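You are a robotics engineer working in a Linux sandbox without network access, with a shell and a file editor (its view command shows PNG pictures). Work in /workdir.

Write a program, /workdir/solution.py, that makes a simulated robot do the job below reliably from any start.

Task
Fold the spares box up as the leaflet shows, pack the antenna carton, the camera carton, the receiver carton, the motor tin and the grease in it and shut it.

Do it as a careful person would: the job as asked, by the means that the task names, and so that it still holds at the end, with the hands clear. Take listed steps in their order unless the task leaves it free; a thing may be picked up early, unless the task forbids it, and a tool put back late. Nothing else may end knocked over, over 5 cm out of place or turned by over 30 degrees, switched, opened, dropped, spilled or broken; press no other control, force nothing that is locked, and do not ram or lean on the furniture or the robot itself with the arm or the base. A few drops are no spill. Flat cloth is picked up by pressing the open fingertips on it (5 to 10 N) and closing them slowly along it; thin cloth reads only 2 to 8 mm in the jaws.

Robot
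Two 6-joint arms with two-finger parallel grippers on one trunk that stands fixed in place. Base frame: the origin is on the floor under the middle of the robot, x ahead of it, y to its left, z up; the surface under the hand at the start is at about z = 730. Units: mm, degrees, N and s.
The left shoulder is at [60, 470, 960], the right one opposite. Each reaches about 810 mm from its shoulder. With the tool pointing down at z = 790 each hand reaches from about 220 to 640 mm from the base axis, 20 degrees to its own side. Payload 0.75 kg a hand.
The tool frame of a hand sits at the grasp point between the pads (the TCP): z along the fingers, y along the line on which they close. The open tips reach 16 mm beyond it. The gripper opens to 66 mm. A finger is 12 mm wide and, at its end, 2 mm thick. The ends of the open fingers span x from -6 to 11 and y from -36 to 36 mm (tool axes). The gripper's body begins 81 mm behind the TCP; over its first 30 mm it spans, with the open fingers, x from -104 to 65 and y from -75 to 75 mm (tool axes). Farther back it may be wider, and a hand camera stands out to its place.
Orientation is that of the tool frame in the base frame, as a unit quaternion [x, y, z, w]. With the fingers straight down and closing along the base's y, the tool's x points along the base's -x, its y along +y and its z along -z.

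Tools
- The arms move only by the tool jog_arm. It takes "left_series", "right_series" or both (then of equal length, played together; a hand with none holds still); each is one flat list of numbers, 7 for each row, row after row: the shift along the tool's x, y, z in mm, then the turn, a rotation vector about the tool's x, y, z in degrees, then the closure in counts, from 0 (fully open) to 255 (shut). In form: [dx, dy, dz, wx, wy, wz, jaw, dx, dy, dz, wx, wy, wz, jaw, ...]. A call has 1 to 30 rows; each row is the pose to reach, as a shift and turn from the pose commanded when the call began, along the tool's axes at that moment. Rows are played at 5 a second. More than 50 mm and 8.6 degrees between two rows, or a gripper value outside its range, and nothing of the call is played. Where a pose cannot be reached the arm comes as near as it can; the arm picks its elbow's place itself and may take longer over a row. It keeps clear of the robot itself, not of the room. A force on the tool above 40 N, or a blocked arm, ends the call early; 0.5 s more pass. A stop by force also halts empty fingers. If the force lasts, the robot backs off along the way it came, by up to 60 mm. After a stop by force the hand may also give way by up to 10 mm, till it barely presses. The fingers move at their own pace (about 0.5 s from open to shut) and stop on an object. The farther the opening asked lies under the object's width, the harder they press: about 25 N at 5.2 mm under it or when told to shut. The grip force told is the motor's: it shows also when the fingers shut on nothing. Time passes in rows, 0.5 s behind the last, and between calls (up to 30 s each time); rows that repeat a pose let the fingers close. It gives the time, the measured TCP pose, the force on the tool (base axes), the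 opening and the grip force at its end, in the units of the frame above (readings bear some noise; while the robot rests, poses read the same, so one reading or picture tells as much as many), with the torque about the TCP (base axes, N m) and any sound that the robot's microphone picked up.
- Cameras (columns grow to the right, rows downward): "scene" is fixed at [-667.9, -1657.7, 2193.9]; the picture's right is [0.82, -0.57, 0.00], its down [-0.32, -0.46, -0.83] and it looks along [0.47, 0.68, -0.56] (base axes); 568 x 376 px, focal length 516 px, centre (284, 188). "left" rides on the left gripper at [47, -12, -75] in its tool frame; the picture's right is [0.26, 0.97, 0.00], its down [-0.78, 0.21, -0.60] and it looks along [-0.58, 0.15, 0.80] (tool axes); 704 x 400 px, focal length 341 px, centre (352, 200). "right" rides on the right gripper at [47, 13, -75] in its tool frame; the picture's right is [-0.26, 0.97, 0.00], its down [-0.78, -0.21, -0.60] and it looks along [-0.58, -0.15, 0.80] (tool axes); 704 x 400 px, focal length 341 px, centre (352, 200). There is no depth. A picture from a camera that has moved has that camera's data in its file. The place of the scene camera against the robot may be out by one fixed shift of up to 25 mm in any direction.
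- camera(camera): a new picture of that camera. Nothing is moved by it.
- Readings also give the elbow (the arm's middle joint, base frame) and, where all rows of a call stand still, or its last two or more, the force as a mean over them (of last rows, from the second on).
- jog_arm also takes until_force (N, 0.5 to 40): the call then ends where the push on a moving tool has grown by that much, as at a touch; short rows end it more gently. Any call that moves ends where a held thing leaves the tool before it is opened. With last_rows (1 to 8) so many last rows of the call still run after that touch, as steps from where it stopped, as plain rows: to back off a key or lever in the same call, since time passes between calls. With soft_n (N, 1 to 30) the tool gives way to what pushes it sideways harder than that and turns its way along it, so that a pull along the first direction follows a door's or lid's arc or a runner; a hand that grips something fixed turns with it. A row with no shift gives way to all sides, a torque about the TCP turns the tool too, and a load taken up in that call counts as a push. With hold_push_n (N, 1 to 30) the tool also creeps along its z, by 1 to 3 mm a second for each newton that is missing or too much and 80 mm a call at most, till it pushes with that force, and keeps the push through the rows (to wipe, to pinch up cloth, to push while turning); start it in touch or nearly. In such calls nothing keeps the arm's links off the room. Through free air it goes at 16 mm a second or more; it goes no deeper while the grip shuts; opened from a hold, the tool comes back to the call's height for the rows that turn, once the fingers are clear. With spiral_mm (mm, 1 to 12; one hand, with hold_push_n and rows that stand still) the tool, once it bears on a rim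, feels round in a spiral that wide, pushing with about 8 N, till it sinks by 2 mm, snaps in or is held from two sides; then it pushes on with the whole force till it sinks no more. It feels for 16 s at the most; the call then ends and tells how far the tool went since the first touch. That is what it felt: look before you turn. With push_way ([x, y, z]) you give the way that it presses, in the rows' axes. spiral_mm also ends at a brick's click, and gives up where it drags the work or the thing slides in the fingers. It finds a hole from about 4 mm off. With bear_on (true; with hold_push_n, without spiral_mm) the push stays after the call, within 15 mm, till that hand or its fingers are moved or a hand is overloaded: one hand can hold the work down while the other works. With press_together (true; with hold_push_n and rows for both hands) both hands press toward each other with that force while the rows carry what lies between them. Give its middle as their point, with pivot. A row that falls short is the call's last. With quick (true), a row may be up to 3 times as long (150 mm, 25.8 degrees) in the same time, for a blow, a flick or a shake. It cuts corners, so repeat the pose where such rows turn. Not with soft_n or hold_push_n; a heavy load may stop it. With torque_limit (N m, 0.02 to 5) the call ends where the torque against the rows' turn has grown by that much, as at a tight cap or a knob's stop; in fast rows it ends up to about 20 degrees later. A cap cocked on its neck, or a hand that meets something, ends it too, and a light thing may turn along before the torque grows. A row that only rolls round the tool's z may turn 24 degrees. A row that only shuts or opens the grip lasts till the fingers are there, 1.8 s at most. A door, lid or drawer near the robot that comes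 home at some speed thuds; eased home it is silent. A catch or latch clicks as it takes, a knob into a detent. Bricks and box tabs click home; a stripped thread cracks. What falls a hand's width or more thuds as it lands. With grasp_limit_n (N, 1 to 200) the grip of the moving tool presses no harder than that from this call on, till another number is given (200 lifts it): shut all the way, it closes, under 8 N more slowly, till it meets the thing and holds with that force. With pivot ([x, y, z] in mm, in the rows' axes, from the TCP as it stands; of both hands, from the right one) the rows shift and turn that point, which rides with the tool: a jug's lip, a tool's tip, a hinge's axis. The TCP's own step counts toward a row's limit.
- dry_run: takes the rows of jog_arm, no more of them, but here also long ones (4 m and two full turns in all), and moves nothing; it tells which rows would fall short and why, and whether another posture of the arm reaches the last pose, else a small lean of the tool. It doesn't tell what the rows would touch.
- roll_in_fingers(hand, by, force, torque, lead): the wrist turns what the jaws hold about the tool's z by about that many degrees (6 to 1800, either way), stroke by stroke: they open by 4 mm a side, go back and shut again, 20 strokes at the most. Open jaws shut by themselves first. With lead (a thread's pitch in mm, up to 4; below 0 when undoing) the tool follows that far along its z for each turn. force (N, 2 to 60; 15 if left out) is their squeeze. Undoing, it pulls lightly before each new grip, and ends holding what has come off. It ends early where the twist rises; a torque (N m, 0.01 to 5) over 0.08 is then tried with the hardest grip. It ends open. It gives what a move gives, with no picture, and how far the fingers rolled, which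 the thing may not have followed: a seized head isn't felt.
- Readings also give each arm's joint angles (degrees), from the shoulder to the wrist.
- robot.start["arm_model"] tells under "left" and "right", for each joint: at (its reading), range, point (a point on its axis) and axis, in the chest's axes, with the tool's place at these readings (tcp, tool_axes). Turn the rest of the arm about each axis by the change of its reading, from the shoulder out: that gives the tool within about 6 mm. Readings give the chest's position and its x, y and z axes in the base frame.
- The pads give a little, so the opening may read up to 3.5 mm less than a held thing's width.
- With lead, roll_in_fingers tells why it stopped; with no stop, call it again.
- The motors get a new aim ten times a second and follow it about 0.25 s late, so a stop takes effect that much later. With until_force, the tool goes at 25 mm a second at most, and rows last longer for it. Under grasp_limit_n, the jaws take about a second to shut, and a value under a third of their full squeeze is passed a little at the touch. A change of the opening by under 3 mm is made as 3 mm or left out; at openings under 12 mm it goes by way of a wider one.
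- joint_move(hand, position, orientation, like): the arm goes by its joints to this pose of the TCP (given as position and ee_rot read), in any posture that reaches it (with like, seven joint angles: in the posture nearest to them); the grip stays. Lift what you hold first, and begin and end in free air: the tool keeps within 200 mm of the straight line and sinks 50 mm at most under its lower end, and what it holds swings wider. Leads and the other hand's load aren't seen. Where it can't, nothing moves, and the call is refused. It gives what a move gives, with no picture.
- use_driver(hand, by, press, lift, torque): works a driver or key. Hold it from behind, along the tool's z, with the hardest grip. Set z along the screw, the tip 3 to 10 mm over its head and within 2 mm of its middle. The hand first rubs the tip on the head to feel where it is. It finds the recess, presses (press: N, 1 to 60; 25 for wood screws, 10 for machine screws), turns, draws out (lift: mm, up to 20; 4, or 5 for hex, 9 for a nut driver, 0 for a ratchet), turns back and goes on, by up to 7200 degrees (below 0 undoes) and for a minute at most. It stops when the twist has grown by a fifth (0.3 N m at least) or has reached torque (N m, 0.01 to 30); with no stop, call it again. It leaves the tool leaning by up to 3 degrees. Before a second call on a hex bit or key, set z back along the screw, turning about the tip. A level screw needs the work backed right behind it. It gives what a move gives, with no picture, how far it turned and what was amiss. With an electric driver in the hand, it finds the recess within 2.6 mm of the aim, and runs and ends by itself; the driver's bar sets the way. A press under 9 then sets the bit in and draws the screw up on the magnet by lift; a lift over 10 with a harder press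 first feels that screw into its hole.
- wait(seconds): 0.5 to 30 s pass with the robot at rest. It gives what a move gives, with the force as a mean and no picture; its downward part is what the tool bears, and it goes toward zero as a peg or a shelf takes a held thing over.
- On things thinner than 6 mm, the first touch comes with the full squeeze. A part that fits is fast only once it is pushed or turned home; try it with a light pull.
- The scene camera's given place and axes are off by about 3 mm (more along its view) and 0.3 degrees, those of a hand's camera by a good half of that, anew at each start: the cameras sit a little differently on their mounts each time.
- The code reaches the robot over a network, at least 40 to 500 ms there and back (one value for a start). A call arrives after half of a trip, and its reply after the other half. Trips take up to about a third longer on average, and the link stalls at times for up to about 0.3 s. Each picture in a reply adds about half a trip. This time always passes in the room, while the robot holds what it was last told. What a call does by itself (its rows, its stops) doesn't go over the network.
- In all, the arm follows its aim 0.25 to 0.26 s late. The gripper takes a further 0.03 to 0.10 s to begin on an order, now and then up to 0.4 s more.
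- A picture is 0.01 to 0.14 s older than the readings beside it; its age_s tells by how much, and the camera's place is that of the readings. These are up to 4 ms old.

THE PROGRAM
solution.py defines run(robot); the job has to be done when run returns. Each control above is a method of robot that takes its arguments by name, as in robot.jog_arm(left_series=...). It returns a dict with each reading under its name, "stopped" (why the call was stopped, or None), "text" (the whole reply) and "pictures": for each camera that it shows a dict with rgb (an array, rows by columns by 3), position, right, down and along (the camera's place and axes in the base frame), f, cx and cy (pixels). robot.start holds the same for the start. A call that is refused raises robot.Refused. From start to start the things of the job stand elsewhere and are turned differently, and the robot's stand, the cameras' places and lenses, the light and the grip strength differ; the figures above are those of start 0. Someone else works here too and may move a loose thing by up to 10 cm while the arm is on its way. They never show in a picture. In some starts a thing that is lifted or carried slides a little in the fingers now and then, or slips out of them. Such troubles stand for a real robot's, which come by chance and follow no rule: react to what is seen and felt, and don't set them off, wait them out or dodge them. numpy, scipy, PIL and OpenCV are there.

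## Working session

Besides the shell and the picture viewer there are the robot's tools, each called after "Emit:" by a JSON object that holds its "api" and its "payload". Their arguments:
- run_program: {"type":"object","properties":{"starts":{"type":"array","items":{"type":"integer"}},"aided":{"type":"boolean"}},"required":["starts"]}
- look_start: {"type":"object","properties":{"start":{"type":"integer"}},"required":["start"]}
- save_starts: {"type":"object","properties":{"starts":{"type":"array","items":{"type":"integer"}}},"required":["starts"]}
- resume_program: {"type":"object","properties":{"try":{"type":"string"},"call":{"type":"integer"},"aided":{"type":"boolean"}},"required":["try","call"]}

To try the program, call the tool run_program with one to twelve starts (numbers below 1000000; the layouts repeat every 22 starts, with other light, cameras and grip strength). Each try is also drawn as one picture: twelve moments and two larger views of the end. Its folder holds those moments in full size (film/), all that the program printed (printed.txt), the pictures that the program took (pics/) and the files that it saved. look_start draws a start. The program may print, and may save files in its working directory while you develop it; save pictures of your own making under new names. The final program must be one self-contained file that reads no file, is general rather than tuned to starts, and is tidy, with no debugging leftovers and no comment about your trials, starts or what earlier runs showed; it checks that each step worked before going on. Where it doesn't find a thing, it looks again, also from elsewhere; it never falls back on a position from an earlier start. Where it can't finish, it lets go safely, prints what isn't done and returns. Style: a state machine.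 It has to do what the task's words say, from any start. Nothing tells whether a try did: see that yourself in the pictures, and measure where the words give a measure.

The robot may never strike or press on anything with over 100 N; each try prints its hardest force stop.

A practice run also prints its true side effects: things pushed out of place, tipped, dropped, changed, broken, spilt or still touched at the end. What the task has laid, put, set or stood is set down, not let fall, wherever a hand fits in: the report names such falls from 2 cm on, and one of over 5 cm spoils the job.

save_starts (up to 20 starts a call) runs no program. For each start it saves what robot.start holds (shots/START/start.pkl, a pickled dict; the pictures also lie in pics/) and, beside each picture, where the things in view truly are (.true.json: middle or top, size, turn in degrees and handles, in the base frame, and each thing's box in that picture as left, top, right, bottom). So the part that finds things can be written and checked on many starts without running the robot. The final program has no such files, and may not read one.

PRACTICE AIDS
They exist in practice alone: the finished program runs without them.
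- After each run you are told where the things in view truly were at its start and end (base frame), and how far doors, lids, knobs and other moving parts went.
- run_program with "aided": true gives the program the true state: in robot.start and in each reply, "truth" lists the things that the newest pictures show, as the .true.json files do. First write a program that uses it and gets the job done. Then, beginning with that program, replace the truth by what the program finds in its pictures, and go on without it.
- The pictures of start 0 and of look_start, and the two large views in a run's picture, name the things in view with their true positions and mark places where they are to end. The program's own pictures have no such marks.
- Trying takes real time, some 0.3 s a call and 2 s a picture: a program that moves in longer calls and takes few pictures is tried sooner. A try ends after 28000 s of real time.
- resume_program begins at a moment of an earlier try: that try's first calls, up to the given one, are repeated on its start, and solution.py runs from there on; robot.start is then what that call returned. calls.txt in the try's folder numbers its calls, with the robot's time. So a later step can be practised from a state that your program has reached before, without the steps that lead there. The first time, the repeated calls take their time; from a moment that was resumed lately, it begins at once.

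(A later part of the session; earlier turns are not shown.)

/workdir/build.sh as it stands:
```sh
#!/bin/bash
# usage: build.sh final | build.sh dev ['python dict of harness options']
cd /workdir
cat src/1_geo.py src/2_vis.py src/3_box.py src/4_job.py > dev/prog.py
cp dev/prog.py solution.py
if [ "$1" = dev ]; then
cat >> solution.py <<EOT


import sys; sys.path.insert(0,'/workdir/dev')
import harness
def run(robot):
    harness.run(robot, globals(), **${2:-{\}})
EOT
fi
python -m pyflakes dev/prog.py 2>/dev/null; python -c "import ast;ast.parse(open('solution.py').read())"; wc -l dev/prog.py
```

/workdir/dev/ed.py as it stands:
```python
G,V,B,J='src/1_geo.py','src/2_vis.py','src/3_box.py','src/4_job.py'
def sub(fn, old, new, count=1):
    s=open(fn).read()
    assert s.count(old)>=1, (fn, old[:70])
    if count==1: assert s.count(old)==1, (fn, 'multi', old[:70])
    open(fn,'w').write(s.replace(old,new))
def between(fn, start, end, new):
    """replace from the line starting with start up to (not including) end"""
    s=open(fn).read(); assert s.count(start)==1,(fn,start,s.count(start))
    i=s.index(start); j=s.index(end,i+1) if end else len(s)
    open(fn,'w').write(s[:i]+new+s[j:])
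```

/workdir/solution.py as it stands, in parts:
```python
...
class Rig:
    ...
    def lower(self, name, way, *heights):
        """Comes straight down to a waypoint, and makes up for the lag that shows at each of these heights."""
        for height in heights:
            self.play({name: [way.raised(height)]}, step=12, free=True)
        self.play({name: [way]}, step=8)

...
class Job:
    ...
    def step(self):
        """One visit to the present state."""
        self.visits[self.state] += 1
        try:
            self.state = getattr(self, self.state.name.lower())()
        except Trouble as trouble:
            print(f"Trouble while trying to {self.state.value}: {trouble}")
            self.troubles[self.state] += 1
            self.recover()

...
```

```bash
cd /workdir && sed -n 1,296p src/4_job.py; tail -8 src/4_job.py
```

```text
# ------------------------------------------------------------------------------------------- handling the spares

def in_work_area(points, box):
    """Which table points the card or the hands will sweep while the box is moved and folded."""
    flat = np.vstack(MODEL.solids(np.eye(4), {}))
    swept = np.vstack([apply(pose, flat)[:, :2] for pose in glide(box, SIDES_PLACE, 2)])
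    hull = cv2.convexHull(swept.astype(np.float32))
    dragged = np.array([cv2.pointPolygonTest(hull, (float(x), float(y)), True) > -15 for x, y in points[:, :2]])
    x, y = points[:, :2].T
    return dragged | ((x < 470) & (y > -255) & (y < 300)) | ((np.hypot(x - 326, y + 15) < 300) & (y > -190))


class Stock:
    """Where the spares are, and the ways to move them."""

    SURVEY = ((450, 150), (450, 380), (560, 260), (330, 260), (540, 40), (360, 40))
    MAP_CENTRE, MAP_HALF, MAP_CELL = np.array([450.0, 0.0]), 140, 4.0
    HOVER = at(25, 0, -80)

    def __init__(self, rig, cameras, box):
        self.rig, self.cameras, self.box = rig, cameras, box
        self.places, self.bare = {}, None
        self.in_hand, self.astray = None, None
        self.set_in, self.tries, self.misses = set(), Counter(), 0

    def spot(self, picture, spare):
        """A spare's pose in a picture, whether it stands on the table, on the card or on another spare."""
        floor = self.places[spare][2, 3] - TABLE if spare in self.places else 0
        if floor > 10:
            return find_spare(picture, spare, floor)
        pose = find_spare(picture, spare)
        if pose is not None and (np.abs(self.in_box(pose[:3, 3])[:2] - (75, 0)) < (145, SIDE_V)).all():
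            return find_spare(picture, spare, CARD)
        return pose

    def survey(self):
        """Looks the table over for the spares and for bare places."""
        pictures, views = [], {}
        for name in sorted(SIGN, key=lambda name: abs(self.rig.hands[name].pose[1, 3])):
            self.rig.rest(OTHER[name])
            for x, y in self.SURVEY[:2]:
                pictures.append(self.cameras.look(name, (x, y * SIGN[name]), 280))
        for picture, spare in product(pictures, SPARES):
            pose = self.spot(picture, spare)
            if pose is not None:
                views.setdefault(spare, []).append((np.linalg.norm((pose - picture.camera)[:3, 3]), pose))
        self.places = {spare: min(found, key=lambda view: view[0])[1] for spare, found in views.items()}
        self.bare = bare_table(pictures, self.MAP_CENTRE, self.MAP_HALF, self.MAP_CELL)
        for spare in SPARES:
            if spare not in self.places:
                self.locate(spare)

    def peer(self, spare, name, target, height):
        """Looks for a spare from as straight above a place as the hand can."""
        self.rig.rest(OTHER[name])
        picture = self.cameras.look(name, target, height, attitudes=((33, 0), (33, 12), (25, 0), (25, 15), *Cameras.ATTITUDES))
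        return None if picture is None else self.spot(picture, spare)

    def locate(self, spare):
        """Finds a spare where it was last, in the box or anywhere on the table, and measures it from close by."""
        aside = 35 * min(self.misses, 1) * ray(137 * self.misses)
        looks = [(spare.hand, self.box.pose[:2, 3] + aside, 220)]
        looks += [(name, aside + (x, y * SIGN[name]), 240) for name in (spare.hand, OTHER[spare.hand]) for x, y in self.SURVEY[::-1]]
        if spare in self.places:
            last = self.places[spare][:2, 3]
            self.places[spare] = on_table(*last)
            looks = [(spare.hand, last + aside, 150), (spare.hand, last + (40, 0), 260), *looks]
        for name, target, height in looks:
            pose = self.peer(spare, name, target, height)
            if pose is not None:
                closer = self.peer(spare, name, pose[:2, 3], 150) if np.linalg.norm(pose[:2, 3] - target) > 25 else None
                self.places[spare] = pose if closer is None else closer
                if spare is self.astray and self.cover(spare) > 0.3:
                    self.places[spare] = raised(self.places[spare], 15)
                return
        self.misses += 1
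        raise Trouble(f"the {spare.name} is not to be seen")

    def in_box(self, points):
        return apply(inverse(self.box.pose), points)

    def outline(self, spare, scale=1.0):
        return apply(self.places[spare], spare.solid() * scale)

    def others(self, spare):
        return [self.outline(other) for other in self.places if other is not spare]

    def cover(self, spare, scale=1.0):
        """The largest share of a spare's outline, at this scale, that another spare has in common with it."""
        outline = self.outline(spare, scale)
        return max((common_area(outline, other) for other in self.others(spare)), default=0) / (np.prod(spare.size[:2]) * scale ** 2)

    def is_in_the_way(self, spare):
        shoulder = self.rig.hands[spare.hand].arm.shoulder
        far = np.linalg.norm((self.places[spare][:3, 3] - shoulder)[:2]) > 560
        return far or in_work_area(self.outline(spare), self.box.pose).any()

    def slot(self, spare):
        """A spare's place in the box; it gives way by half to where its neighbours have come to stand."""
        shifts = [sum(self.in_box(self.places[each][:3, 3])[axis] - each.slot[axis] for each in neighbours if each in self.set_in)
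                  for axis, neighbours in enumerate((spare.behind, spare.beside))]
        return self.box.pose @ at(*spare.slot + np.clip(np.divide(shifts, 2), -4, 4), CARD)

    def off_slot(self, spare):
        """How far a spare is from its slot: along u, towards the middle of the box, and in yaw."""
        step = step_between(self.slot(spare), self.places[spare])
        return step[0], -step[1] * np.sign(spare.slot[1]), 0 if spare.round else (step[5] + 90) % 180 - 90

    def is_packed(self, spare):
        """Whether a spare stands where it leaves room for the later ones and for the wings and the flap."""
        back, inward, turn = self.off_slot(spare)
        u, v, _ = self.in_box(self.outline(spare)).T
        slack = 3 if self.tries[SPARES[-1]] else 1 + max(self.tries[spare] - 1, 0) / 2
        return (spare in self.set_in and max(back / 5, inward / 4, abs(turn) / 5) < slack
                and u.min() > -47 - slack / 2 and u.max() < 61 and np.abs(v).max() < 73)

    def can_slide(self, spare):
        """Whether a spare stands on the floor of the box with a free way to its slot."""
        u, v, z = self.in_box(self.places[spare][:3, 3])
        way = np.vstack([self.outline(spare, 0.8), apply(self.slot(spare), spare.solid() * 0.8)])
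        return (abs(u) < 55 and abs(v) < 80 and z < 10 and abs(self.off_slot(spare)[2]) < 30
                and not any(common_area(way, other) for other in self.others(spare)))

    def free_spots(self, spare):
        """Bare places outside the work area, the handiest first."""
        steps = np.arange(-self.MAP_HALF, self.MAP_HALF + 1) * self.MAP_CELL
        points = np.stack(np.meshgrid(*(self.MAP_CENTRE[:, None] + steps), indexing="ij"), -1)[::2, ::2].reshape(-1, 2)
        room = cv2.distanceTransform(self.bare, cv2.DIST_L2, 5)[::2, ::2].ravel() * self.MAP_CELL
        radius = np.hypot(*spare.size[:2]) / 2
        for other in SPARES:
            if other is not spare and other in self.places:
                gap = np.linalg.norm(points - self.places[other][:2, 3], axis=1) - np.hypot(*other.size[:2]) / 2
                room = np.minimum(room, gap)
        reach = np.linalg.norm(points - self.rig.hands[spare.hand].arm.shoulder[:2], axis=1)
        usable = (room > radius + 8) & (reach < 550) & (points[:, 0] > 330) & (np.abs(points[:, 1]) < 470)
        points, cost = points[usable], (0.05 * reach + np.maximum(radius + 24 - room, 0) * 4)[usable]
        for angle in range(0, 360, 45):
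            outside = ~in_work_area(points + (radius + 8) * ray(angle), self.box.pose) if len(points) else []
            points, cost = points[outside], cost[outside]
        return points[np.argsort(cost)]

    def obstacles(self, spare):
        """The other spares and the standing panels of card that are close to a spare."""
        walls = [solid for solid in MODEL.solids(self.box.pose, self.box.folds) if solid[:, 2].max() > TABLE + 20]
        return [solid for solid in self.others(spare) + walls if common_area(solid, self.outline(spare, 3))]

    def plan(self, spare, goal, exact):
        """Tool poses that take a spare to a goal, and its width between the jaws. An exact goal also fixes its yaw."""
        arm, start = self.rig.hands[spare.hand].arm, self.places[spare]
        length, width, height = spare.size
        turns = (0, 180) if exact or spare.round or length > 58 else (0, 180, 90, 270)
        pitches = (0, 10, -10, 18, -18, 28, -28, 38, -38)[:5 if exact else 9]
        options = product(pitches, (0,) if exact else (0, 10, -10, 20, -20, 26, -26), turns,
                          range(0, 360, 15) if spare.round else (0, 180), (0,) if exact else (0, 30, -30, 60, -60, 90, -90))
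        clear = 68 if self.box.folds[HEM[0]] > 45 else 42
        choices = []
        for pitch, roll, turn, spin, twist in options:
            source = start @ rz(spin)
            target = goal if exact else on_table(*goal[:2, 3], yaw_of(source) + twist)
            yaws = [(yaw_of(pose) + turn + 180) % 360 - 180 for pose in (source, target)]
            cost = abs(pitch) + 3 * abs(roll) + 20 * (turn % 180 > 0) + 0.1 * abs(yaws[0] - yaws[1]) + 0.05 * np.abs(yaws).sum()
            choices.append((cost, len(choices), source, target, pitch, roll, turn))
        for obstacles, (_, _, source, target, pitch, roll, turn) in product((self.obstacles(spare), []), sorted(choices)):
            across = length if turn % 180 else width
            depth = max(height - (11 if exact else 14), 2 + (across / 2 + 8) * abs(np.sin(np.radians(roll))))
            grasp = at(0, 0, depth) @ rz(turn) @ rx(roll) @ ry(pitch) @ DOWN @ FINGERTIPS
            fingers = [apply(source @ grasp, block((-10, 17), side * (across / 2 + np.array([4, 16])), (16,))) for side in (1, -1)]
            if any(common_area(*pair) for pair in product(fingers, obstacles)) or arm.room([source @ grasp], across + 16) < 4:
                continue
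            path = [pose @ grasp for pose in (source, *(raised(pose, clear) for pose in glide(source, target)), target)]
            if arm.room(path, across + 16) > 4 and arm.room([path[0] @ self.HOVER]) > 2:
                return path, across
        raise Trouble(f"the {spare.name} cannot be reached")

    def approach(self, spare, goal, exact):
        """Brings the hand over a spare and looks at it there, till it is where it was thought to be."""
        self.rig.rest(OTHER[spare.hand])
        path, across = self.plan(spare, goal, exact)
        for _ in range(4):
            before = path[0]
            self.rig.go(spare.hand, Way(before @ self.HOVER, 66), clear=100, exact=False)
            pose = self.spot(self.cameras.take(spare.hand), spare)
            if pose is None:
                self.locate(spare)
            else:
                self.places[spare] = pose
            path, across = self.plan(spare, goal, exact)
            if apart(path[0], before)[0] < (5 if pose is None else 25):
                break
        return path, across

    def check_grip(self, spare, across):
        if not across - 8 < self.rig.hands[spare.hand].gap < across + 6:
            raise Trouble(f"the {spare.name} is not well in the fingers")

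    def take(self, spare, source, across):
        """Comes down beside a spare and grips it."""
        name, hand = spare.hand, self.rig.hands[spare.hand]
        opening = min(across + (8 if spare in self.set_in else 16), 66)
        self.rig.go(name, Way(raised(source, 52), opening), clear=60, exact=False)
        self.astray = spare
        self.set_in.discard(spare)
        self.rig.lower(name, Way(source, opening), 34, 19)
        if hand.pose[2, 3] > source[2, 3] + 3.5:
            self.rig.play({name: [Way(source, opening, (0, 0, -4))]})
        if hand.pose[2, 3] > source[2, 3] + 6:
            raise Trouble(f"the fingers did not get down beside the {spare.name}")
        self.in_hand = spare, across, source
        self.rig.play({name: [Way(source, across - 12)]}, dwell=3)
        self.check_grip(spare, across)

    def move(self, spare, goal, exact):
        name, hand = spare.hand, self.rig.hands[spare.hand]
        path, across = self.approach(spare, goal, exact)
        self.take(spare, path[0], across)
        off_centre = at(*step_between(path[0], hand.pose)[:3] * (1, 0, 1))
        path, shut = [pose @ off_centre for pose in path], across - 12
        self.rig.play({name: [Way(path[1], shut)]}, step=12)
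        self.check_grip(spare, across)
        self.rig.play({name: [Way(pose, shut) for pose in path[2:-1]]}, step=22, turn=8, free=True)
        self.check_grip(spare, across)
        self.rig.lower(name, Way(raised(path[-1], -0.5), shut), *((54, 40, 27) if exact else (20,)))
        self.check_grip(spare, across)
        if hand.pose[2, 3] > path[-1][2, 3] + 13:
            raise Trouble(f"the {spare.name} came down on something")
        self.in_hand, self.places[spare] = None, goal
        self.rig.play({name: [Way(path[-1], across + 5)] * 3 + [Way(raised(path[-1], 70), across + 5)]}, step=10)

    def put_back(self):
        """Sets a spare that is still in the fingers down where it came from; one that has slipped out lies below them."""
        spare, across, source = self.in_hand
        hand = self.rig.hands[spare.hand]
        if hand.gap < across - 8:
            self.places[spare] = on_table(*hand.pose[:2, 3])
        elif apart(hand.pose, source)[0] > 8:
            self.rig.go(spare.hand, Way(raised(source, 15), across - 12), clear=85)
            self.rig.press(spare.hand, [Way(raised(source, z), across - 12) for z in (10, 5, 0)], 12)
        self.in_hand = None
        self.rig.play({spare.hand: [Way(hand.pose, min(across + 9, 66))] * 3}, free=True)

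    def park(self, spare):
        spots = self.free_spots(spare)
        if not len(spots):
            raise Trouble(f"there is no room for the {spare.name}")
        cell = np.round((spots[0] - self.MAP_CENTRE) / self.MAP_CELL).astype(int) + self.MAP_HALF
        self.bare[tuple(cell)] = 0
        self.move(spare, on_table(*spots[0]), exact=False)
        self.locate(spare)
        self.astray = None

    def slide(self, spare):
        """The right fingertips drag a spare to its slot by its top, while the left hand holds the box by the lid."""
        self.box.prepare(self.box.pose, "right", (10, 0), (170, 0, 30, 12))
        self.review()
        if self.is_packed(spare):
            return
        goal, arm = self.slot(spare), self.rig.hands["right"].arm
        start = on_table(*self.places[spare][:2, 3], yaw_of(goal) + self.off_slot(spare)[2])
        paths = [[pose @ at(0, 0, CARD + spare.size[2]) @ rz(turn) @ DOWN @ FINGERTIPS for pose in glide(start, goal, 3)]
                 for turn in (0, 180)]
        self.box.expect()
        self.rig.drag({"right": max(paths, key=arm.room)}, spare.size[1] / 2 - 7)
        self.places[spare] = goal

    def pack(self, spare):
        self.tries[spare] += 1
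        if self.can_slide(spare) and self.tries[spare] % 5:
            self.slide(spare)
        else:
            self.box.watch = spare.hand, 10, 0
            self.box.expect()
            self.move(spare, self.slot(spare), exact=True)
        self.astray = None
        self.set_in.add(spare)

    def retrieve(self, make_room=False):
        """Finds the spare whose move was cut short. It is parked to make room, or if it may lie or lean on another."""
        self.locate(self.astray)
        if make_room or self.cover(self.astray, 1.25) > 0:
            self.park(self.astray)
        self.astray = None

    def review(self):
        """Measures the spares that are in or at the box, in the newest picture of it or else one by one."""
        for spare in SPARES:
            if apart(self.places[spare], self.box.pose)[0] < 170:
                pose = self.spot(self.box.picture, spare)
                if pose is None:
                    self.locate(spare)
                else:
                    self.places[spare] = pose


# ------------------------------------------------------------------------------------------------------- the job
            self.step()
        else:
            print("The box is folded, packed and shut.")
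        self.recover()


def run(robot):
    Job(robot).run()
```

```bash
cd /workdir && python - <<'E'
import sys; sys.path.insert(0,'dev')
from ed import *
sub(J,'''        """One visit to the present state."""
        self.visits[self.state] += 1
        try:
            self.state = getattr(self, self.state.name.lower())()
        except Trouble as trouble:''','''        """One visit to the present state. A picture that cannot be evaluated counts as a trouble, too."""
        self.visits[self.state] += 1
        try:
            self.state = getattr(self, self.state.name.lower())()
        except (Trouble, ValueError, cv2.error) as trouble:''')
E
./build.sh final && tail -42 solution.py && rm -rf src_076 && cp -r src src_076 && cp solution.py dev/solution_076_final.py
```

```text
1871 dev/prog.py
        if self.stock.in_hand:
            self.stock.put_back()
        for name, hand in self.rig.hands.items():
            hand.settle()
            if hand.pose[2, 3] < TABLE + 130:
                gap = max(hand.gap, 20) if hand.gap > 1 else 0
                ways = [Way(hand.arm.within_reach(hand.pose @ at(0, 0, -back)), gap) for back in (0, 0, 0, 45)]
                self.rig.play({name: ways}, step=12, grasp_limit_n=200)
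        self.box.let_go()

    def step(self):
        """One visit to the present state. A picture that cannot be evaluated counts as a trouble, too."""
        self.visits[self.state] += 1
        try:
            self.state = getattr(self, self.state.name.lower())()
        except (Trouble, ValueError, cv2.error) as trouble:
            print(f"Trouble while trying to {self.state.value}: {trouble}")
            self.troubles[self.state] += 1
            self.recover()

    def recover(self):
        for _ in range(3):
            try:
                return self.let_go()
            except Trouble as trouble:
                print(f"Trouble while letting go: {trouble}")
        return None

    def run(self):
        while self.state is not State.DONE:
            if self.visits[self.state] >= self.VISITS or self.troubles[self.state] >= self.TROUBLES:
                states = list(State)
                print("Not done: " + "; ".join(state.value for state in states[states.index(self.state):-1]))
                break
            self.step()
        else:
            print("The box is folded, packed and shut.")
        self.recover()


def run(robot):
    Job(robot).run()
```

Emit:
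{"api": "run_program", "payload": {"starts": [212,213,214,215,216,217,218,219,220,221,222,223]}}

```text
start 212: the program ran to its end; ended at 1408 s after 673 calls; force stops 0; side effects: none; picture: runs/076_start212/film.png
truly, at the start (base frame, mm): spares box middle [269.0, 57.0, 731.0], turned -116.0 degrees; antenna carton middle [449.0, -204.0, 740.0], turned -82.0 degrees; spares box inside top [271.0, 56.0, 733.0], turned -116.0 degrees; camera carton middle [434.0, 212.0, 740.0], turned 83.0 degrees; receiver carton middle [527.0, 282.0, 739.0], turned -81.0 degrees; motor tin middle [250.0, -190.0, 741.0], turned -3.0 degrees; grease middle [546.0, -160.0, 740.0], turned -121.0 degrees; spares box left back ear middle [392.0, 117.0, 731.0], turned to 0.0 degrees (shut 90.0, open 0.0); spares box left side middle [317.0, 155.0, 731.0], turned to 0.0 degrees (shut 90.0, open 0.0); spares box left lid wing middle [462.0, 72.0, 731.0], turned to 0.0 degrees (shut 90.0, open 0.0); spares box left front ear middle [240.0, 193.0, 731.0], turned to -0.0 degrees (shut 90.0, open 0.0); spares box back wall middle [345.0, 19.0, 731.0], turned to -0.0 degrees (shut 90.0, open 0.0); spares box lid middle [416.0, -15.0, 731.0], turned to -0.0 degrees (shut 90.0, open 0.0); spares box front wall middle [194.0, 94.0, 731.0], turned to -0.0 degrees (shut 90.0, open 0.0); spares box lid flap middle [482.0, -48.0, 731.0], turned to 0.0 degrees (shut 90.0, open 0.0); spares box right back ear middle [296.0, -78.0, 731.0], turned to 0.0 degrees (shut 90.0, open 0.0)
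truly, at the end (base frame, mm): spares box middle [322.0, -32.0, 731.0], turned 1.0 degrees; spares box inside top [322.0, -31.0, 733.0], turned 1.0 degrees; race tray middle [268.0, -380.0, 742.0], turned -90.0 degrees; spares box wall top middle [323.0, -91.0, 777.0], turned to 89.0 degrees (shut 90.0, open 0.0); spares box front wall middle [323.0, -94.0, 754.0], turned to 89.3 degrees (shut 90.0, open 0.0); spares box inner wall middle [323.0, -87.0, 754.0], turned to 90.1 degrees (shut 90.0, open 0.0); spares box lid flap middle [323.0, -82.0, 759.0], turned to 86.9 degrees (shut 90.0, open 0.0); spares box left front ear middle [265.0, -92.0, 754.0], turned to 89.6 degrees (shut 90.0, open 0.0); spares box lid middle [322.0, -25.0, 777.0], turned to 92.6 degrees (shut 90.0, open 0.0); spares box back wall middle [321.0, 30.0, 754.0], turned to 87.2 degrees (shut 90.0, open 0.0); spares box left lid wing middle [241.0, -29.0, 760.0], turned to 93.8 degrees (shut 90.0, open 0.0); spares box right lid wing middle [403.0, -27.0, 760.0], turned to 92.4 degrees (shut 90.0, open 0.0); spares box right side middle [409.0, -31.0, 754.0], turned to 89.6 degrees (shut 90.0, open 0.0); spares box left side middle [236.0, -34.0, 754.0], turned to 89.8 degrees (shut 90.0, open 0.0); spares box left back ear middle [260.0, 25.0, 754.0], turned to 89.4 degrees (shut 90.0, open 0.0); box leaflet middle [731.0, 144.0, 863.0], turned -91.0 degrees
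truly, parts that move: spares box left back ear turns from 90 (shut) to 0 (open) degrees: 0 at the start, -78.8 to 172 on the way, 89.4 at the end; spares box left side turns from 90 (shut) to 0 (open) degrees: 0 at the start, -0.1 to 161.7 on the way, 89.8 at the end; spares box left lid wing turns from 90 (shut) to 0 (open) degrees: 0 at the start, 0 to 168.8 on the way, 93.8 at the end; spares box left front ear turns from 90 (shut) to 0 (open) degrees: -0 at the start, -78.8 to 151.8 on the way, 89.6 at the end; spares box back wall turns from 90 (shut) to 0 (open) degrees: -0 at the start, -0.2 to 90.6 on the way, 87.2 at the end; spares box lid turns from 90 (shut) to 0 (open) degrees: -0 at the start, -0.4 to 92.7 on the way, 92.6 at the end; spares box front wall turns from 90 (shut) to 0 (open) degrees: -0 at the start, -0.1 to 90.6 on the way, 89.3 at the end; spares box lid flap turns from 90 (shut) to 0 (open) degrees: 0 at the start, 0 to 128 on the way, 86.9 at the end
Trouble while trying to make room for folding: the motor tin is not well in the fingers
Trouble while trying to shut the lid: stopped in row 26 (right hand): the held thing left the tool; the commanded pose is now the measured one
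The box is folded, packed and shut.

start 213: the program ran to its end; ended at 1420 s after 603 calls; force stops 0; side effects: none; picture: runs/076_start213/film.png
truly, at the start (base frame, mm): spares box middle [301.0, 21.0, 731.0], turned -60.0 degrees; antenna carton middle [526.0, -73.0, 740.0], turned 100.0 degrees; spares box inside top [302.0, 22.0, 733.0], turned -60.0 degrees; camera carton middle [290.0, 277.0, 740.0], turned -93.0 degrees; receiver carton middle [543.0, 234.0, 739.0], turned -56.0 degrees; grease middle [399.0, -176.0, 740.0], turned -140.0 degrees; spares box right side middle [355.0, -74.0, 731.0], turned to 0.0 degrees (shut 90.0, open 0.0); spares box right back ear middle [427.0, -32.0, 731.0], turned to 0.0 degrees (shut 90.0, open 0.0); spares box left back ear middle [320.0, 157.0, 731.0], turned to 0.0 degrees (shut 90.0, open 0.0); spares box left side middle [247.0, 116.0, 731.0], turned to 0.0 degrees (shut 90.0, open 0.0); spares box left lid wing middle [396.0, 189.0, 731.0], turned to 0.0 degrees (shut 90.0, open 0.0); spares box back wall middle [374.0, 63.0, 731.0], turned to -0.0 degrees (shut 90.0, open 0.0); spares box lid middle [443.0, 102.0, 731.0], turned to -0.0 degrees (shut 90.0, open 0.0); spares box front wall middle [228.0, -21.0, 731.0], turned to -0.0 degrees (shut 90.0, open 0.0); race tray middle [268.0, -380.0, 742.0], turned -90.0 degrees; spares box right lid wing middle [494.0, 18.0, 731.0], turned to 0.0 degrees (shut 90.0, open 0.0)
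truly, at the end (base frame, mm): spares box middle [335.0, -31.0, 731.0], turned 0.0 degrees; spares box inside top [334.0, -29.0, 733.0], turned 0.0 degrees; race tray middle [268.0, -380.0, 742.0], turned -90.0 degrees; spares box wall top middle [335.0, -89.0, 776.0], turned to 93.6 degrees (shut 90.0, open 0.0); spares box front wall middle [335.0, -92.0, 754.0], turned to 89.4 degrees (shut 90.0, open 0.0); spares box inner wall middle [335.0, -85.0, 754.0], turned to 85.5 degrees (shut 90.0, open 0.0); spares box lid flap middle [335.0, -81.0, 756.0], turned to 85.9 degrees (shut 90.0, open 0.0); spares box lid middle [334.0, -24.0, 776.0], turned to 93.7 degrees (shut 90.0, open 0.0); spares box back wall middle [334.0, 32.0, 754.0], turned to 87.3 degrees (shut 90.0, open 0.0); spares box left lid wing middle [254.0, -26.0, 759.0], turned to 94.0 degrees (shut 90.0, open 0.0); spares box left side middle [248.0, -31.0, 754.0], turned to 89.8 degrees (shut 90.0, open 0.0); spares box left back ear middle [273.0, 28.0, 754.0], turned to 89.4 degrees (shut 90.0, open 0.0); spares box right lid wing middle [415.0, -25.0, 759.0], turned to 95.3 degrees (shut 90.0, open 0.0); spares box right side middle [421.0, -30.0, 754.0], turned to 89.8 degrees (shut 90.0, open 0.0); box leaflet middle [723.0, 106.0, 863.0], turned -87.0 degrees
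truly, parts that move: spares box right side turns from 90 (shut) to 0 (open) degrees: 0 at the start, 0 to 161.5 on the way, 89.8 at the end; spares box right back ear turns from 90 (shut) to 0 (open) degrees: 0 at the start, -78.9 to 172 on the way, 89.4 at the end; spares box left back ear turns from 90 (shut) to 0 (open) degrees: 0 at the start, -78.9 to 172.1 on the way, 89.4 at the end; spares box left side turns from 90 (shut) to 0 (open) degrees: 0 at the start, 0 to 161.7 on the way, 89.8 at the end; spares box left lid wing turns from 90 (shut) to 0 (open) degrees: 0 at the start, 0 to 169 on the way, 94 at the end; spares box back wall turns from 90 (shut) to 0 (open) degrees: -0 at the start, -0.2 to 90.7 on the way, 87.3 at the end; spares box lid turns from 90 (shut) to 0 (open) degrees: -0 at the start, -0.3 to 93.8 on the way, 93.7 at the end; spares box front wall turns from 90 (shut) to 0 (open) degrees: -0 at the start, -0 to 90.7 on the way, 89.4 at the end
The box is folded, packed and shut.

start 214: the program ran to its end; ended at 1174 s after 555 calls; force stops 0; side effects: none; picture: runs/076_start214/film.png
truly, at the start (base frame, mm): spares box middle [317.0, 111.0, 731.0], turned -63.0 degrees; antenna carton middle [315.0, -122.0, 740.0], turned 173.0 degrees; spares box inside top [319.0, 112.0, 733.0], turned -63.0 degrees; camera carton middle [395.0, 365.0, 740.0], turned -137.0 degrees; receiver carton middle [579.0, 342.0, 739.0], turned -69.0 degrees; motor tin middle [468.0, -199.0, 741.0], turned 141.0 degrees; grease middle [419.0, -50.0, 740.0], turned -117.0 degrees; spares box left back ear middle [342.0, 246.0, 731.0], turned to 0.0 degrees (shut 90.0, open 0.0); spares box back wall middle [393.0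, 149.0, 731.0], turned to -0.0 degrees (shut 90.0, open 0.0); spares box left lid wing middle [421.0, 274.0, 731.0], turned to 0.0 degrees (shut 90.0, open 0.0); spares box left side middle [268.0, 208.0, 731.0], turned to 0.0 degrees (shut 90.0, open 0.0); spares box lid middle [463.0, 185.0, 731.0], turned to -0.0 degrees (shut 90.0, open 0.0); spares box right front ear middle [290.0, -26.0, 731.0], turned to -0.0 degrees (shut 90.0, open 0.0); spares box right side middle [367.0, 14.0, 731.0], turned to 0.0 degrees (shut 90.0, open 0.0); spares box lid flap middle [529.0, 219.0, 731.0], turned to 0.0 degrees (shut 90.0, open 0.0); spares box wall top middle [219.0, 61.0, 731.0], turned to -0.0 degrees (shut 90.0, open 0.0)
truly, at the end (base frame, mm): spares box middle [327.0, -41.0, 731.0], turned -1.0 degrees; spares box inside top [327.0, -39.0, 733.0], turned -1.0 degrees; race tray middle [318.0, -330.0, 742.0], turned -90.0 degrees; spares box wall top middle [326.0, -100.0, 776.0], turned to 94.0 degrees (shut 90.0, open 0.0); spares box front wall middle [326.0, -103.0, 754.0], turned to 89.4 degrees (shut 90.0, open 0.0); spares box inner wall middle [326.0, -96.0, 754.0], turned to 85.1 degrees (shut 90.0, open 0.0); spares box lid flap middle [326.0, -91.0, 758.0], turned to 86.5 degrees (shut 90.0, open 0.0); spares box left front ear middle [268.0, -98.0, 754.0], turned to 89.6 degrees (shut 90.0, open 0.0); spares box lid middle [327.0, -34.0, 776.0], turned to 93.0 degrees (shut 90.0, open 0.0); spares box right lid wing middle [408.0, -38.0, 760.0], turned to 92.8 degrees (shut 90.0, open 0.0); spares box right side middle [413.0, -43.0, 754.0], turned to 89.8 degrees (shut 90.0, open 0.0); spares box back wall middle [328.0, 22.0, 754.0], turned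 to 87.2 degrees (shut 90.0, open 0.0); spares box left lid wing middle [246.0, -35.0, 760.0], turned to 92.7 degrees (shut 90.0, open 0.0); spares box left side middle [240.0, -39.0, 754.0], turned to 89.8 degrees (shut 90.0, open 0.0); spares box left back ear middle [267.0, 19.0, 754.0], turned to 89.4 degrees (shut 90.0, open 0.0)
truly, parts that move: spares box left back ear turns from 90 (shut) to 0 (open) degrees: 0 at the start, -78.8 to 172 on the way, 89.4 at the end; spares box back wall turns from 90 (shut) to 0 (open) degrees: -0 at the start, -0.1 to 90.6 on the way, 87.2 at the end; spares box left lid wing turns from 90 (shut) to 0 (open) degrees: 0 at the start, 0 to 168.7 on the way, 92.7 at the end; spares box left side turns from 90 (shut) to 0 (open) degrees: 0 at the start, 0 to 161.8 on the way, 89.8 at the end; spares box lid turns from 90 (shut) to 0 (open) degrees: -0 at the start, -0.2 to 93 on the way, 93 at the end; spares box right front ear turns from 90 (shut) to 0 (open) degrees: -0 at the start, -78.9 to 152.9 on the way, 89.6 at the end; spares box right side turns from 90 (shut) to 0 (open) degrees: 0 at the start, 0 to 161.8 on the way, 89.8 at the end; spares box lid flap turns from 90 (shut) to 0 (open) degrees: 0 at the start, 0 to 127.3 on the way, 86.5 at the end
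The box is folded, packed and shut.

start 215: the program ran to its end; ended at 1330 s after 626 calls; force stops 0; side effects: none; picture: runs/076_start215/film.png
truly, at the start (base frame, mm): spares box middle [323.0, 7.0, 731.0], turned -64.0 degrees; antenna carton middle [512.0, -113.0, 740.0], turned -71.0 degrees; spares box inside top [325.0, 8.0, 733.0], turned -64.0 degrees; camera carton middle [566.0, 207.0, 740.0], turned 159.0 degrees; receiver carton middle [354.0, 393.0, 739.0], turned -93.0 degrees; motor tin middle [466.0, -237.0, 741.0], turned -106.0 degrees; grease middle [598.0, -232.0, 740.0], turned 60.0 degrees; spares box left back ear middle [352.0, 141.0, 731.0], turned to 0.0 degrees (shut 90.0, open 0.0); spares box left lid wing middle [430.0, 168.0, 731.0], turned to 0.0 degrees (shut 90.0, open 0.0); spares box left side middle [276.0, 105.0, 731.0], turned to 0.0 degrees (shut 90.0, open 0.0); spares box back wall middle [399.0, 44.0, 731.0], turned to -0.0 degrees (shut 90.0, open 0.0); spares box lid middle [471.0, 78.0, 731.0], turned to -0.0 degrees (shut 90.0, open 0.0); spares box right front ear middle [292.0, -129.0, 731.0], turned to -0.0 degrees (shut 90.0, open 0.0); spares box right side middle [371.0, -91.0, 731.0], turned to 0.0 degrees (shut 90.0, open 0.0); spares box lid flap middle [538.0, 110.0, 731.0], turned to 0.0 degrees (shut 90.0, open 0.0); spares box left front ear middle [198.0, 68.0, 731.0], turned to -0.0 degrees (shut 90.0, open 0.0)
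truly, at the end (base frame, mm): spares box middle [327.0, -41.0, 731.0], turned 0.0 degrees; spares box inside top [327.0, -39.0, 733.0], turned 0.0 degrees; race tray middle [318.0, -380.0, 742.0], turned -90.0 degrees; spares box wall top middle [327.0, -100.0, 776.0], turned to 93.9 degrees (shut 90.0, open 0.0); spares box front wall middle [327.0, -103.0, 754.0], turned to 89.4 degrees (shut 90.0, open 0.0); spares box inner wall middle [327.0, -96.0, 754.0], turned to 85.1 degrees (shut 90.0, open 0.0); spares box lid flap middle [327.0, -91.0, 758.0], turned to 86.6 degrees (shut 90.0, open 0.0); spares box lid middle [327.0, -34.0, 776.0], turned to 92.8 degrees (shut 90.0, open 0.0); spares box back wall middle [327.0, 22.0, 754.0], turned to 87.2 degrees (shut 90.0, open 0.0); spares box right lid wing middle [408.0, -37.0, 760.0], turned to 91.5 degrees (shut 90.0, open 0.0); spares box right side middle [413.0, -41.0, 754.0], turned to 89.8 degrees (shut 90.0, open 0.0); spares box left lid wing middle [246.0, -36.0, 760.0], turned to 92.5 degrees (shut 90.0, open 0.0); spares box left side middle [240.0, -41.0, 754.0], turned to 90.0 degrees (shut 90.0, open 0.0); spares box left back ear middle [266.0, 18.0, 754.0], turned to 89.4 degrees (shut 90.0, open 0.0)
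truly, parts that move: spares box left back ear turns from 90 (shut) to 0 (open) degrees: 0 at the start, -78.9 to 172 on the way, 89.4 at the end; spares box left lid wing turns from 90 (shut) to 0 (open) degrees: 0 at the start, 0 to 170.8 on the way, 92.5 at the end; spares box left side turns from 90 (shut) to 0 (open) degrees: 0 at the start, 0 to 161.5 on the way, 90 at the end; spares box back wall turns from 90 (shut) to 0 (open) degrees: -0 at the start, -0.2 to 90.8 on the way, 87.2 at the end; spares box lid turns from 90 (shut) to 0 (open) degrees: -0 at the start, -0.2 to 92.9 on the way, 92.8 at the end; spares box right front ear turns from 90 (shut) to 0 (open) degrees: -0 at the start, -78.9 to 148.6 on the way, 89.6 at the end; spares box right side turns from 90 (shut) to 0 (open) degrees: 0 at the start, -0.1 to 161.6 on the way, 89.8 at the end; spares box lid flap turns from 90 (shut) to 0 (open) degrees: 0 at the start, 0 to 130.4 on the way, 86.6 at the end
Trouble while trying to pack the spares: stopped in row 5 (right hand): the held thing left the tool; the commanded pose is now the measured one
The box is folded, packed and shut.

start 216: the program ran to its end; ended at 1457 s after 610 calls; force stops 0; side effects: none; picture: runs/076_start216/film.png
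truly, at the start (base frame, mm): spares box middle [316.0, 154.0, 731.0], turned -86.0 degrees; antenna carton middle [452.0, -204.0, 740.0], turned -176.0 degrees; spares box inside top [317.0, 154.0, 733.0], turned -86.0 degrees; camera carton middle [270.0, 346.0, 740.0], turned -121.0 degrees; receiver carton middle [507.0, 327.0, 739.0], turned -60.0 degrees; motor tin middle [564.0, -41.0, 741.0], turned 93.0 degrees; grease middle [385.0, -56.0, 740.0], turned -153.0 degrees; spares box right side middle [323.0, 45.0, 731.0], turned to 0.0 degrees (shut 90.0, open 0.0); spares box right back ear middle [406.0, 51.0, 731.0], turned to 0.0 degrees (shut 90.0, open 0.0); spares box right front ear middle [236.0, 40.0, 731.0], turned to -0.0 degrees (shut 90.0, open 0.0); spares box right lid wing middle [488.0, 67.0, 731.0], turned to 0.0 degrees (shut 90.0, open 0.0); spares box left back ear middle [392.0, 268.0, 731.0], turned to 0.0 degrees (shut 90.0, open 0.0); spares box left lid wing middle [475.0, 263.0, 731.0], turned to 0.0 degrees (shut 90.0, open 0.0); spares box back wall middle [400.0, 160.0, 731.0], turned to -0.0 degrees (shut 90.0, open 0.0); spares box left side middle [308.0, 263.0, 731.0], turned to 0.0 degrees (shut 90.0, open 0.0); spares box front wall middle [232.0, 149.0, 731.0], turned to -0.0 degrees (shut 90.0, open 0.0)
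truly, at the end (base frame, mm): spares box middle [329.0, -33.0, 731.0], turned -1.0 degrees; spares box inside top [329.0, -31.0, 733.0], turned -1.0 degrees; race tray middle [268.0, -330.0, 742.0], turned -90.0 degrees; spares box wall top middle [328.0, -91.0, 777.0], turned to 89.1 degrees (shut 90.0, open 0.0); spares box front wall middle [328.0, -95.0, 754.0], turned to 89.3 degrees (shut 90.0, open 0.0); spares box inner wall middle [328.0, -87.0, 754.0], turned to 90.0 degrees (shut 90.0, open 0.0); spares box lid flap middle [328.0, -83.0, 754.0], turned to 84.7 degrees (shut 90.0, open 0.0); spares box lid middle [329.0, -26.0, 774.0], turned to 94.9 degrees (shut 90.0, open 0.0); spares box back wall middle [329.0, 30.0, 754.0], turned to 87.4 degrees (shut 90.0, open 0.0); spares box right side middle [415.0, -34.0, 754.0], turned to 89.6 degrees (shut 90.0, open 0.0); spares box right lid wing middle [409.0, -29.0, 758.0], turned to 94.8 degrees (shut 90.0, open 0.0); spares box left back ear middle [268.0, 27.0, 754.0], turned to 89.4 degrees (shut 90.0, open 0.0); spares box left side middle [242.0, -32.0, 754.0], turned to 89.9 degrees (shut 90.0, open 0.0); spares box left lid wing middle [248.0, -27.0, 758.0], turned to 93.4 degrees (shut 90.0, open 0.0); box leaflet middle [714.0, 91.0, 863.0], turned -88.0 degrees
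truly, parts that move: spares box right side turns from 90 (shut) to 0 (open) degrees: 0 at the start, 0 to 161.5 on the way, 89.6 at the end; spares box right back ear turns from 90 (shut) to 0 (open) degrees: 0 at the start, -78.9 to 172 on the way, 89.4 at the end; spares box right front ear turns from 90 (shut) to 0 (open) degrees: -0 at the start, -78.9 to 151.5 on the way, 89.6 at the end; spares box right lid wing turns from 90 (shut) to 0 (open) degrees: 0 at the start, 0 to 170.2 on the way, 94.8 at the end; spares box left back ear turns from 90 (shut) to 0 (open) degrees: 0 at the start, -78.8 to 172 on the way, 89.4 at the end; spares box left lid wing turns from 90 (shut) to 0 (open) degrees: 0 at the start, 0 to 166.3 on the way, 93.4 at the end; spares box back wall turns from 90 (shut) to 0 (open) degrees: -0 at the start, -0 to 90.7 on the way, 87.4 at the end; spares box left side turns from 90 (shut) to 0 (open) degrees: 0 at the start, 0 to 161.6 on the way, 89.9 at the end
The box is folded, packed and shut.

start 217: the program ran to its end; ended at 1429 s after 561 calls; force stops 0; side effects: none; picture: runs/076_start217/film.png
truly, at the start (base frame, mm): spares box middle [326.0, 54.0, 731.0], turned -91.0 degrees; antenna carton middle [598.0, -90.0, 740.0], turned -66.0 degrees; spares box inside top [328.0, 54.0, 733.0], turned -91.0 degrees; camera carton middle [560.0, 242.0, 740.0], turned 8.0 degrees; receiver carton middle [599.0, 350.0, 739.0], turned -111.0 degrees; motor tin middle [402.0, -124.0, 741.0], turned 3.0 degrees; grease middle [403.0, -221.0, 740.0], turned 28.0 degrees; spares box left side middle [329.0, 163.0, 731.0], turned to 0.0 degrees (shut 90.0, open 0.0); spares box left front ear middle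 [242.0, 165.0, 731.0], turned to -0.0 degrees (shut 90.0, open 0.0); spares box right side middle [323.0, -55.0, 731.0], turned to 0.0 degrees (shut 90.0, open 0.0); spares box left back ear middle [412.0, 161.0, 731.0], turned to 0.0 degrees (shut 90.0, open 0.0); spares box right back ear middle [407.0, -57.0, 731.0], turned to 0.0 degrees (shut 90.0, open 0.0); spares box front wall middle [242.0, 56.0, 731.0], turned to -0.0 degrees (shut 90.0, open 0.0); spares box right front ear middle [237.0, -53.0, 731.0], turned to -0.0 degrees (shut 90.0, open 0.0); spares box wall top middle [216.0, 57.0, 731.0], turned to -0.0 degrees (shut 90.0, open 0.0); spares box back wall middle [410.0, 52.0, 731.0], turned to -0.0 degrees (shut 90.0, open 0.0)
truly, at the end (base frame, mm): spares box middle [324.0, -34.0, 731.0], turned 0.0 degrees; spares box inside top [324.0, -32.0, 733.0], turned 0.0 degrees; race tray middle [318.0, -380.0, 742.0], turned -90.0 degrees; spares box wall top middle [325.0, -93.0, 776.0], turned to 91.5 degrees (shut 90.0, open 0.0); spares box front wall middle [325.0, -96.0, 754.0], turned to 89.3 degrees (shut 90.0, open 0.0); spares box inner wall middle [325.0, -89.0, 754.0], turned to 87.6 degrees (shut 90.0, open 0.0); spares box lid flap middle [325.0, -84.0, 753.0], turned to 84.3 degrees (shut 90.0, open 0.0); spares box lid middle [324.0, -27.0, 774.0], turned to 95.2 degrees (shut 90.0, open 0.0); spares box back wall middle [324.0, 29.0, 754.0], turned to 87.4 degrees (shut 90.0, open 0.0); spares box right side middle [411.0, -34.0, 754.0], turned to 89.8 degrees (shut 90.0, open 0.0); spares box right lid wing middle [405.0, -29.0, 757.0], turned to 94.2 degrees (shut 90.0, open 0.0); spares box left side middle [238.0, -34.0,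 754.0], turned to 89.9 degrees (shut 90.0, open 0.0); spares box left lid wing middle [244.0, -29.0, 757.0], turned to 95.9 degrees (shut 90.0, open 0.0); spares box left back ear middle [263.0, 24.0, 754.0], turned to 89.4 degrees (shut 90.0, open 0.0)
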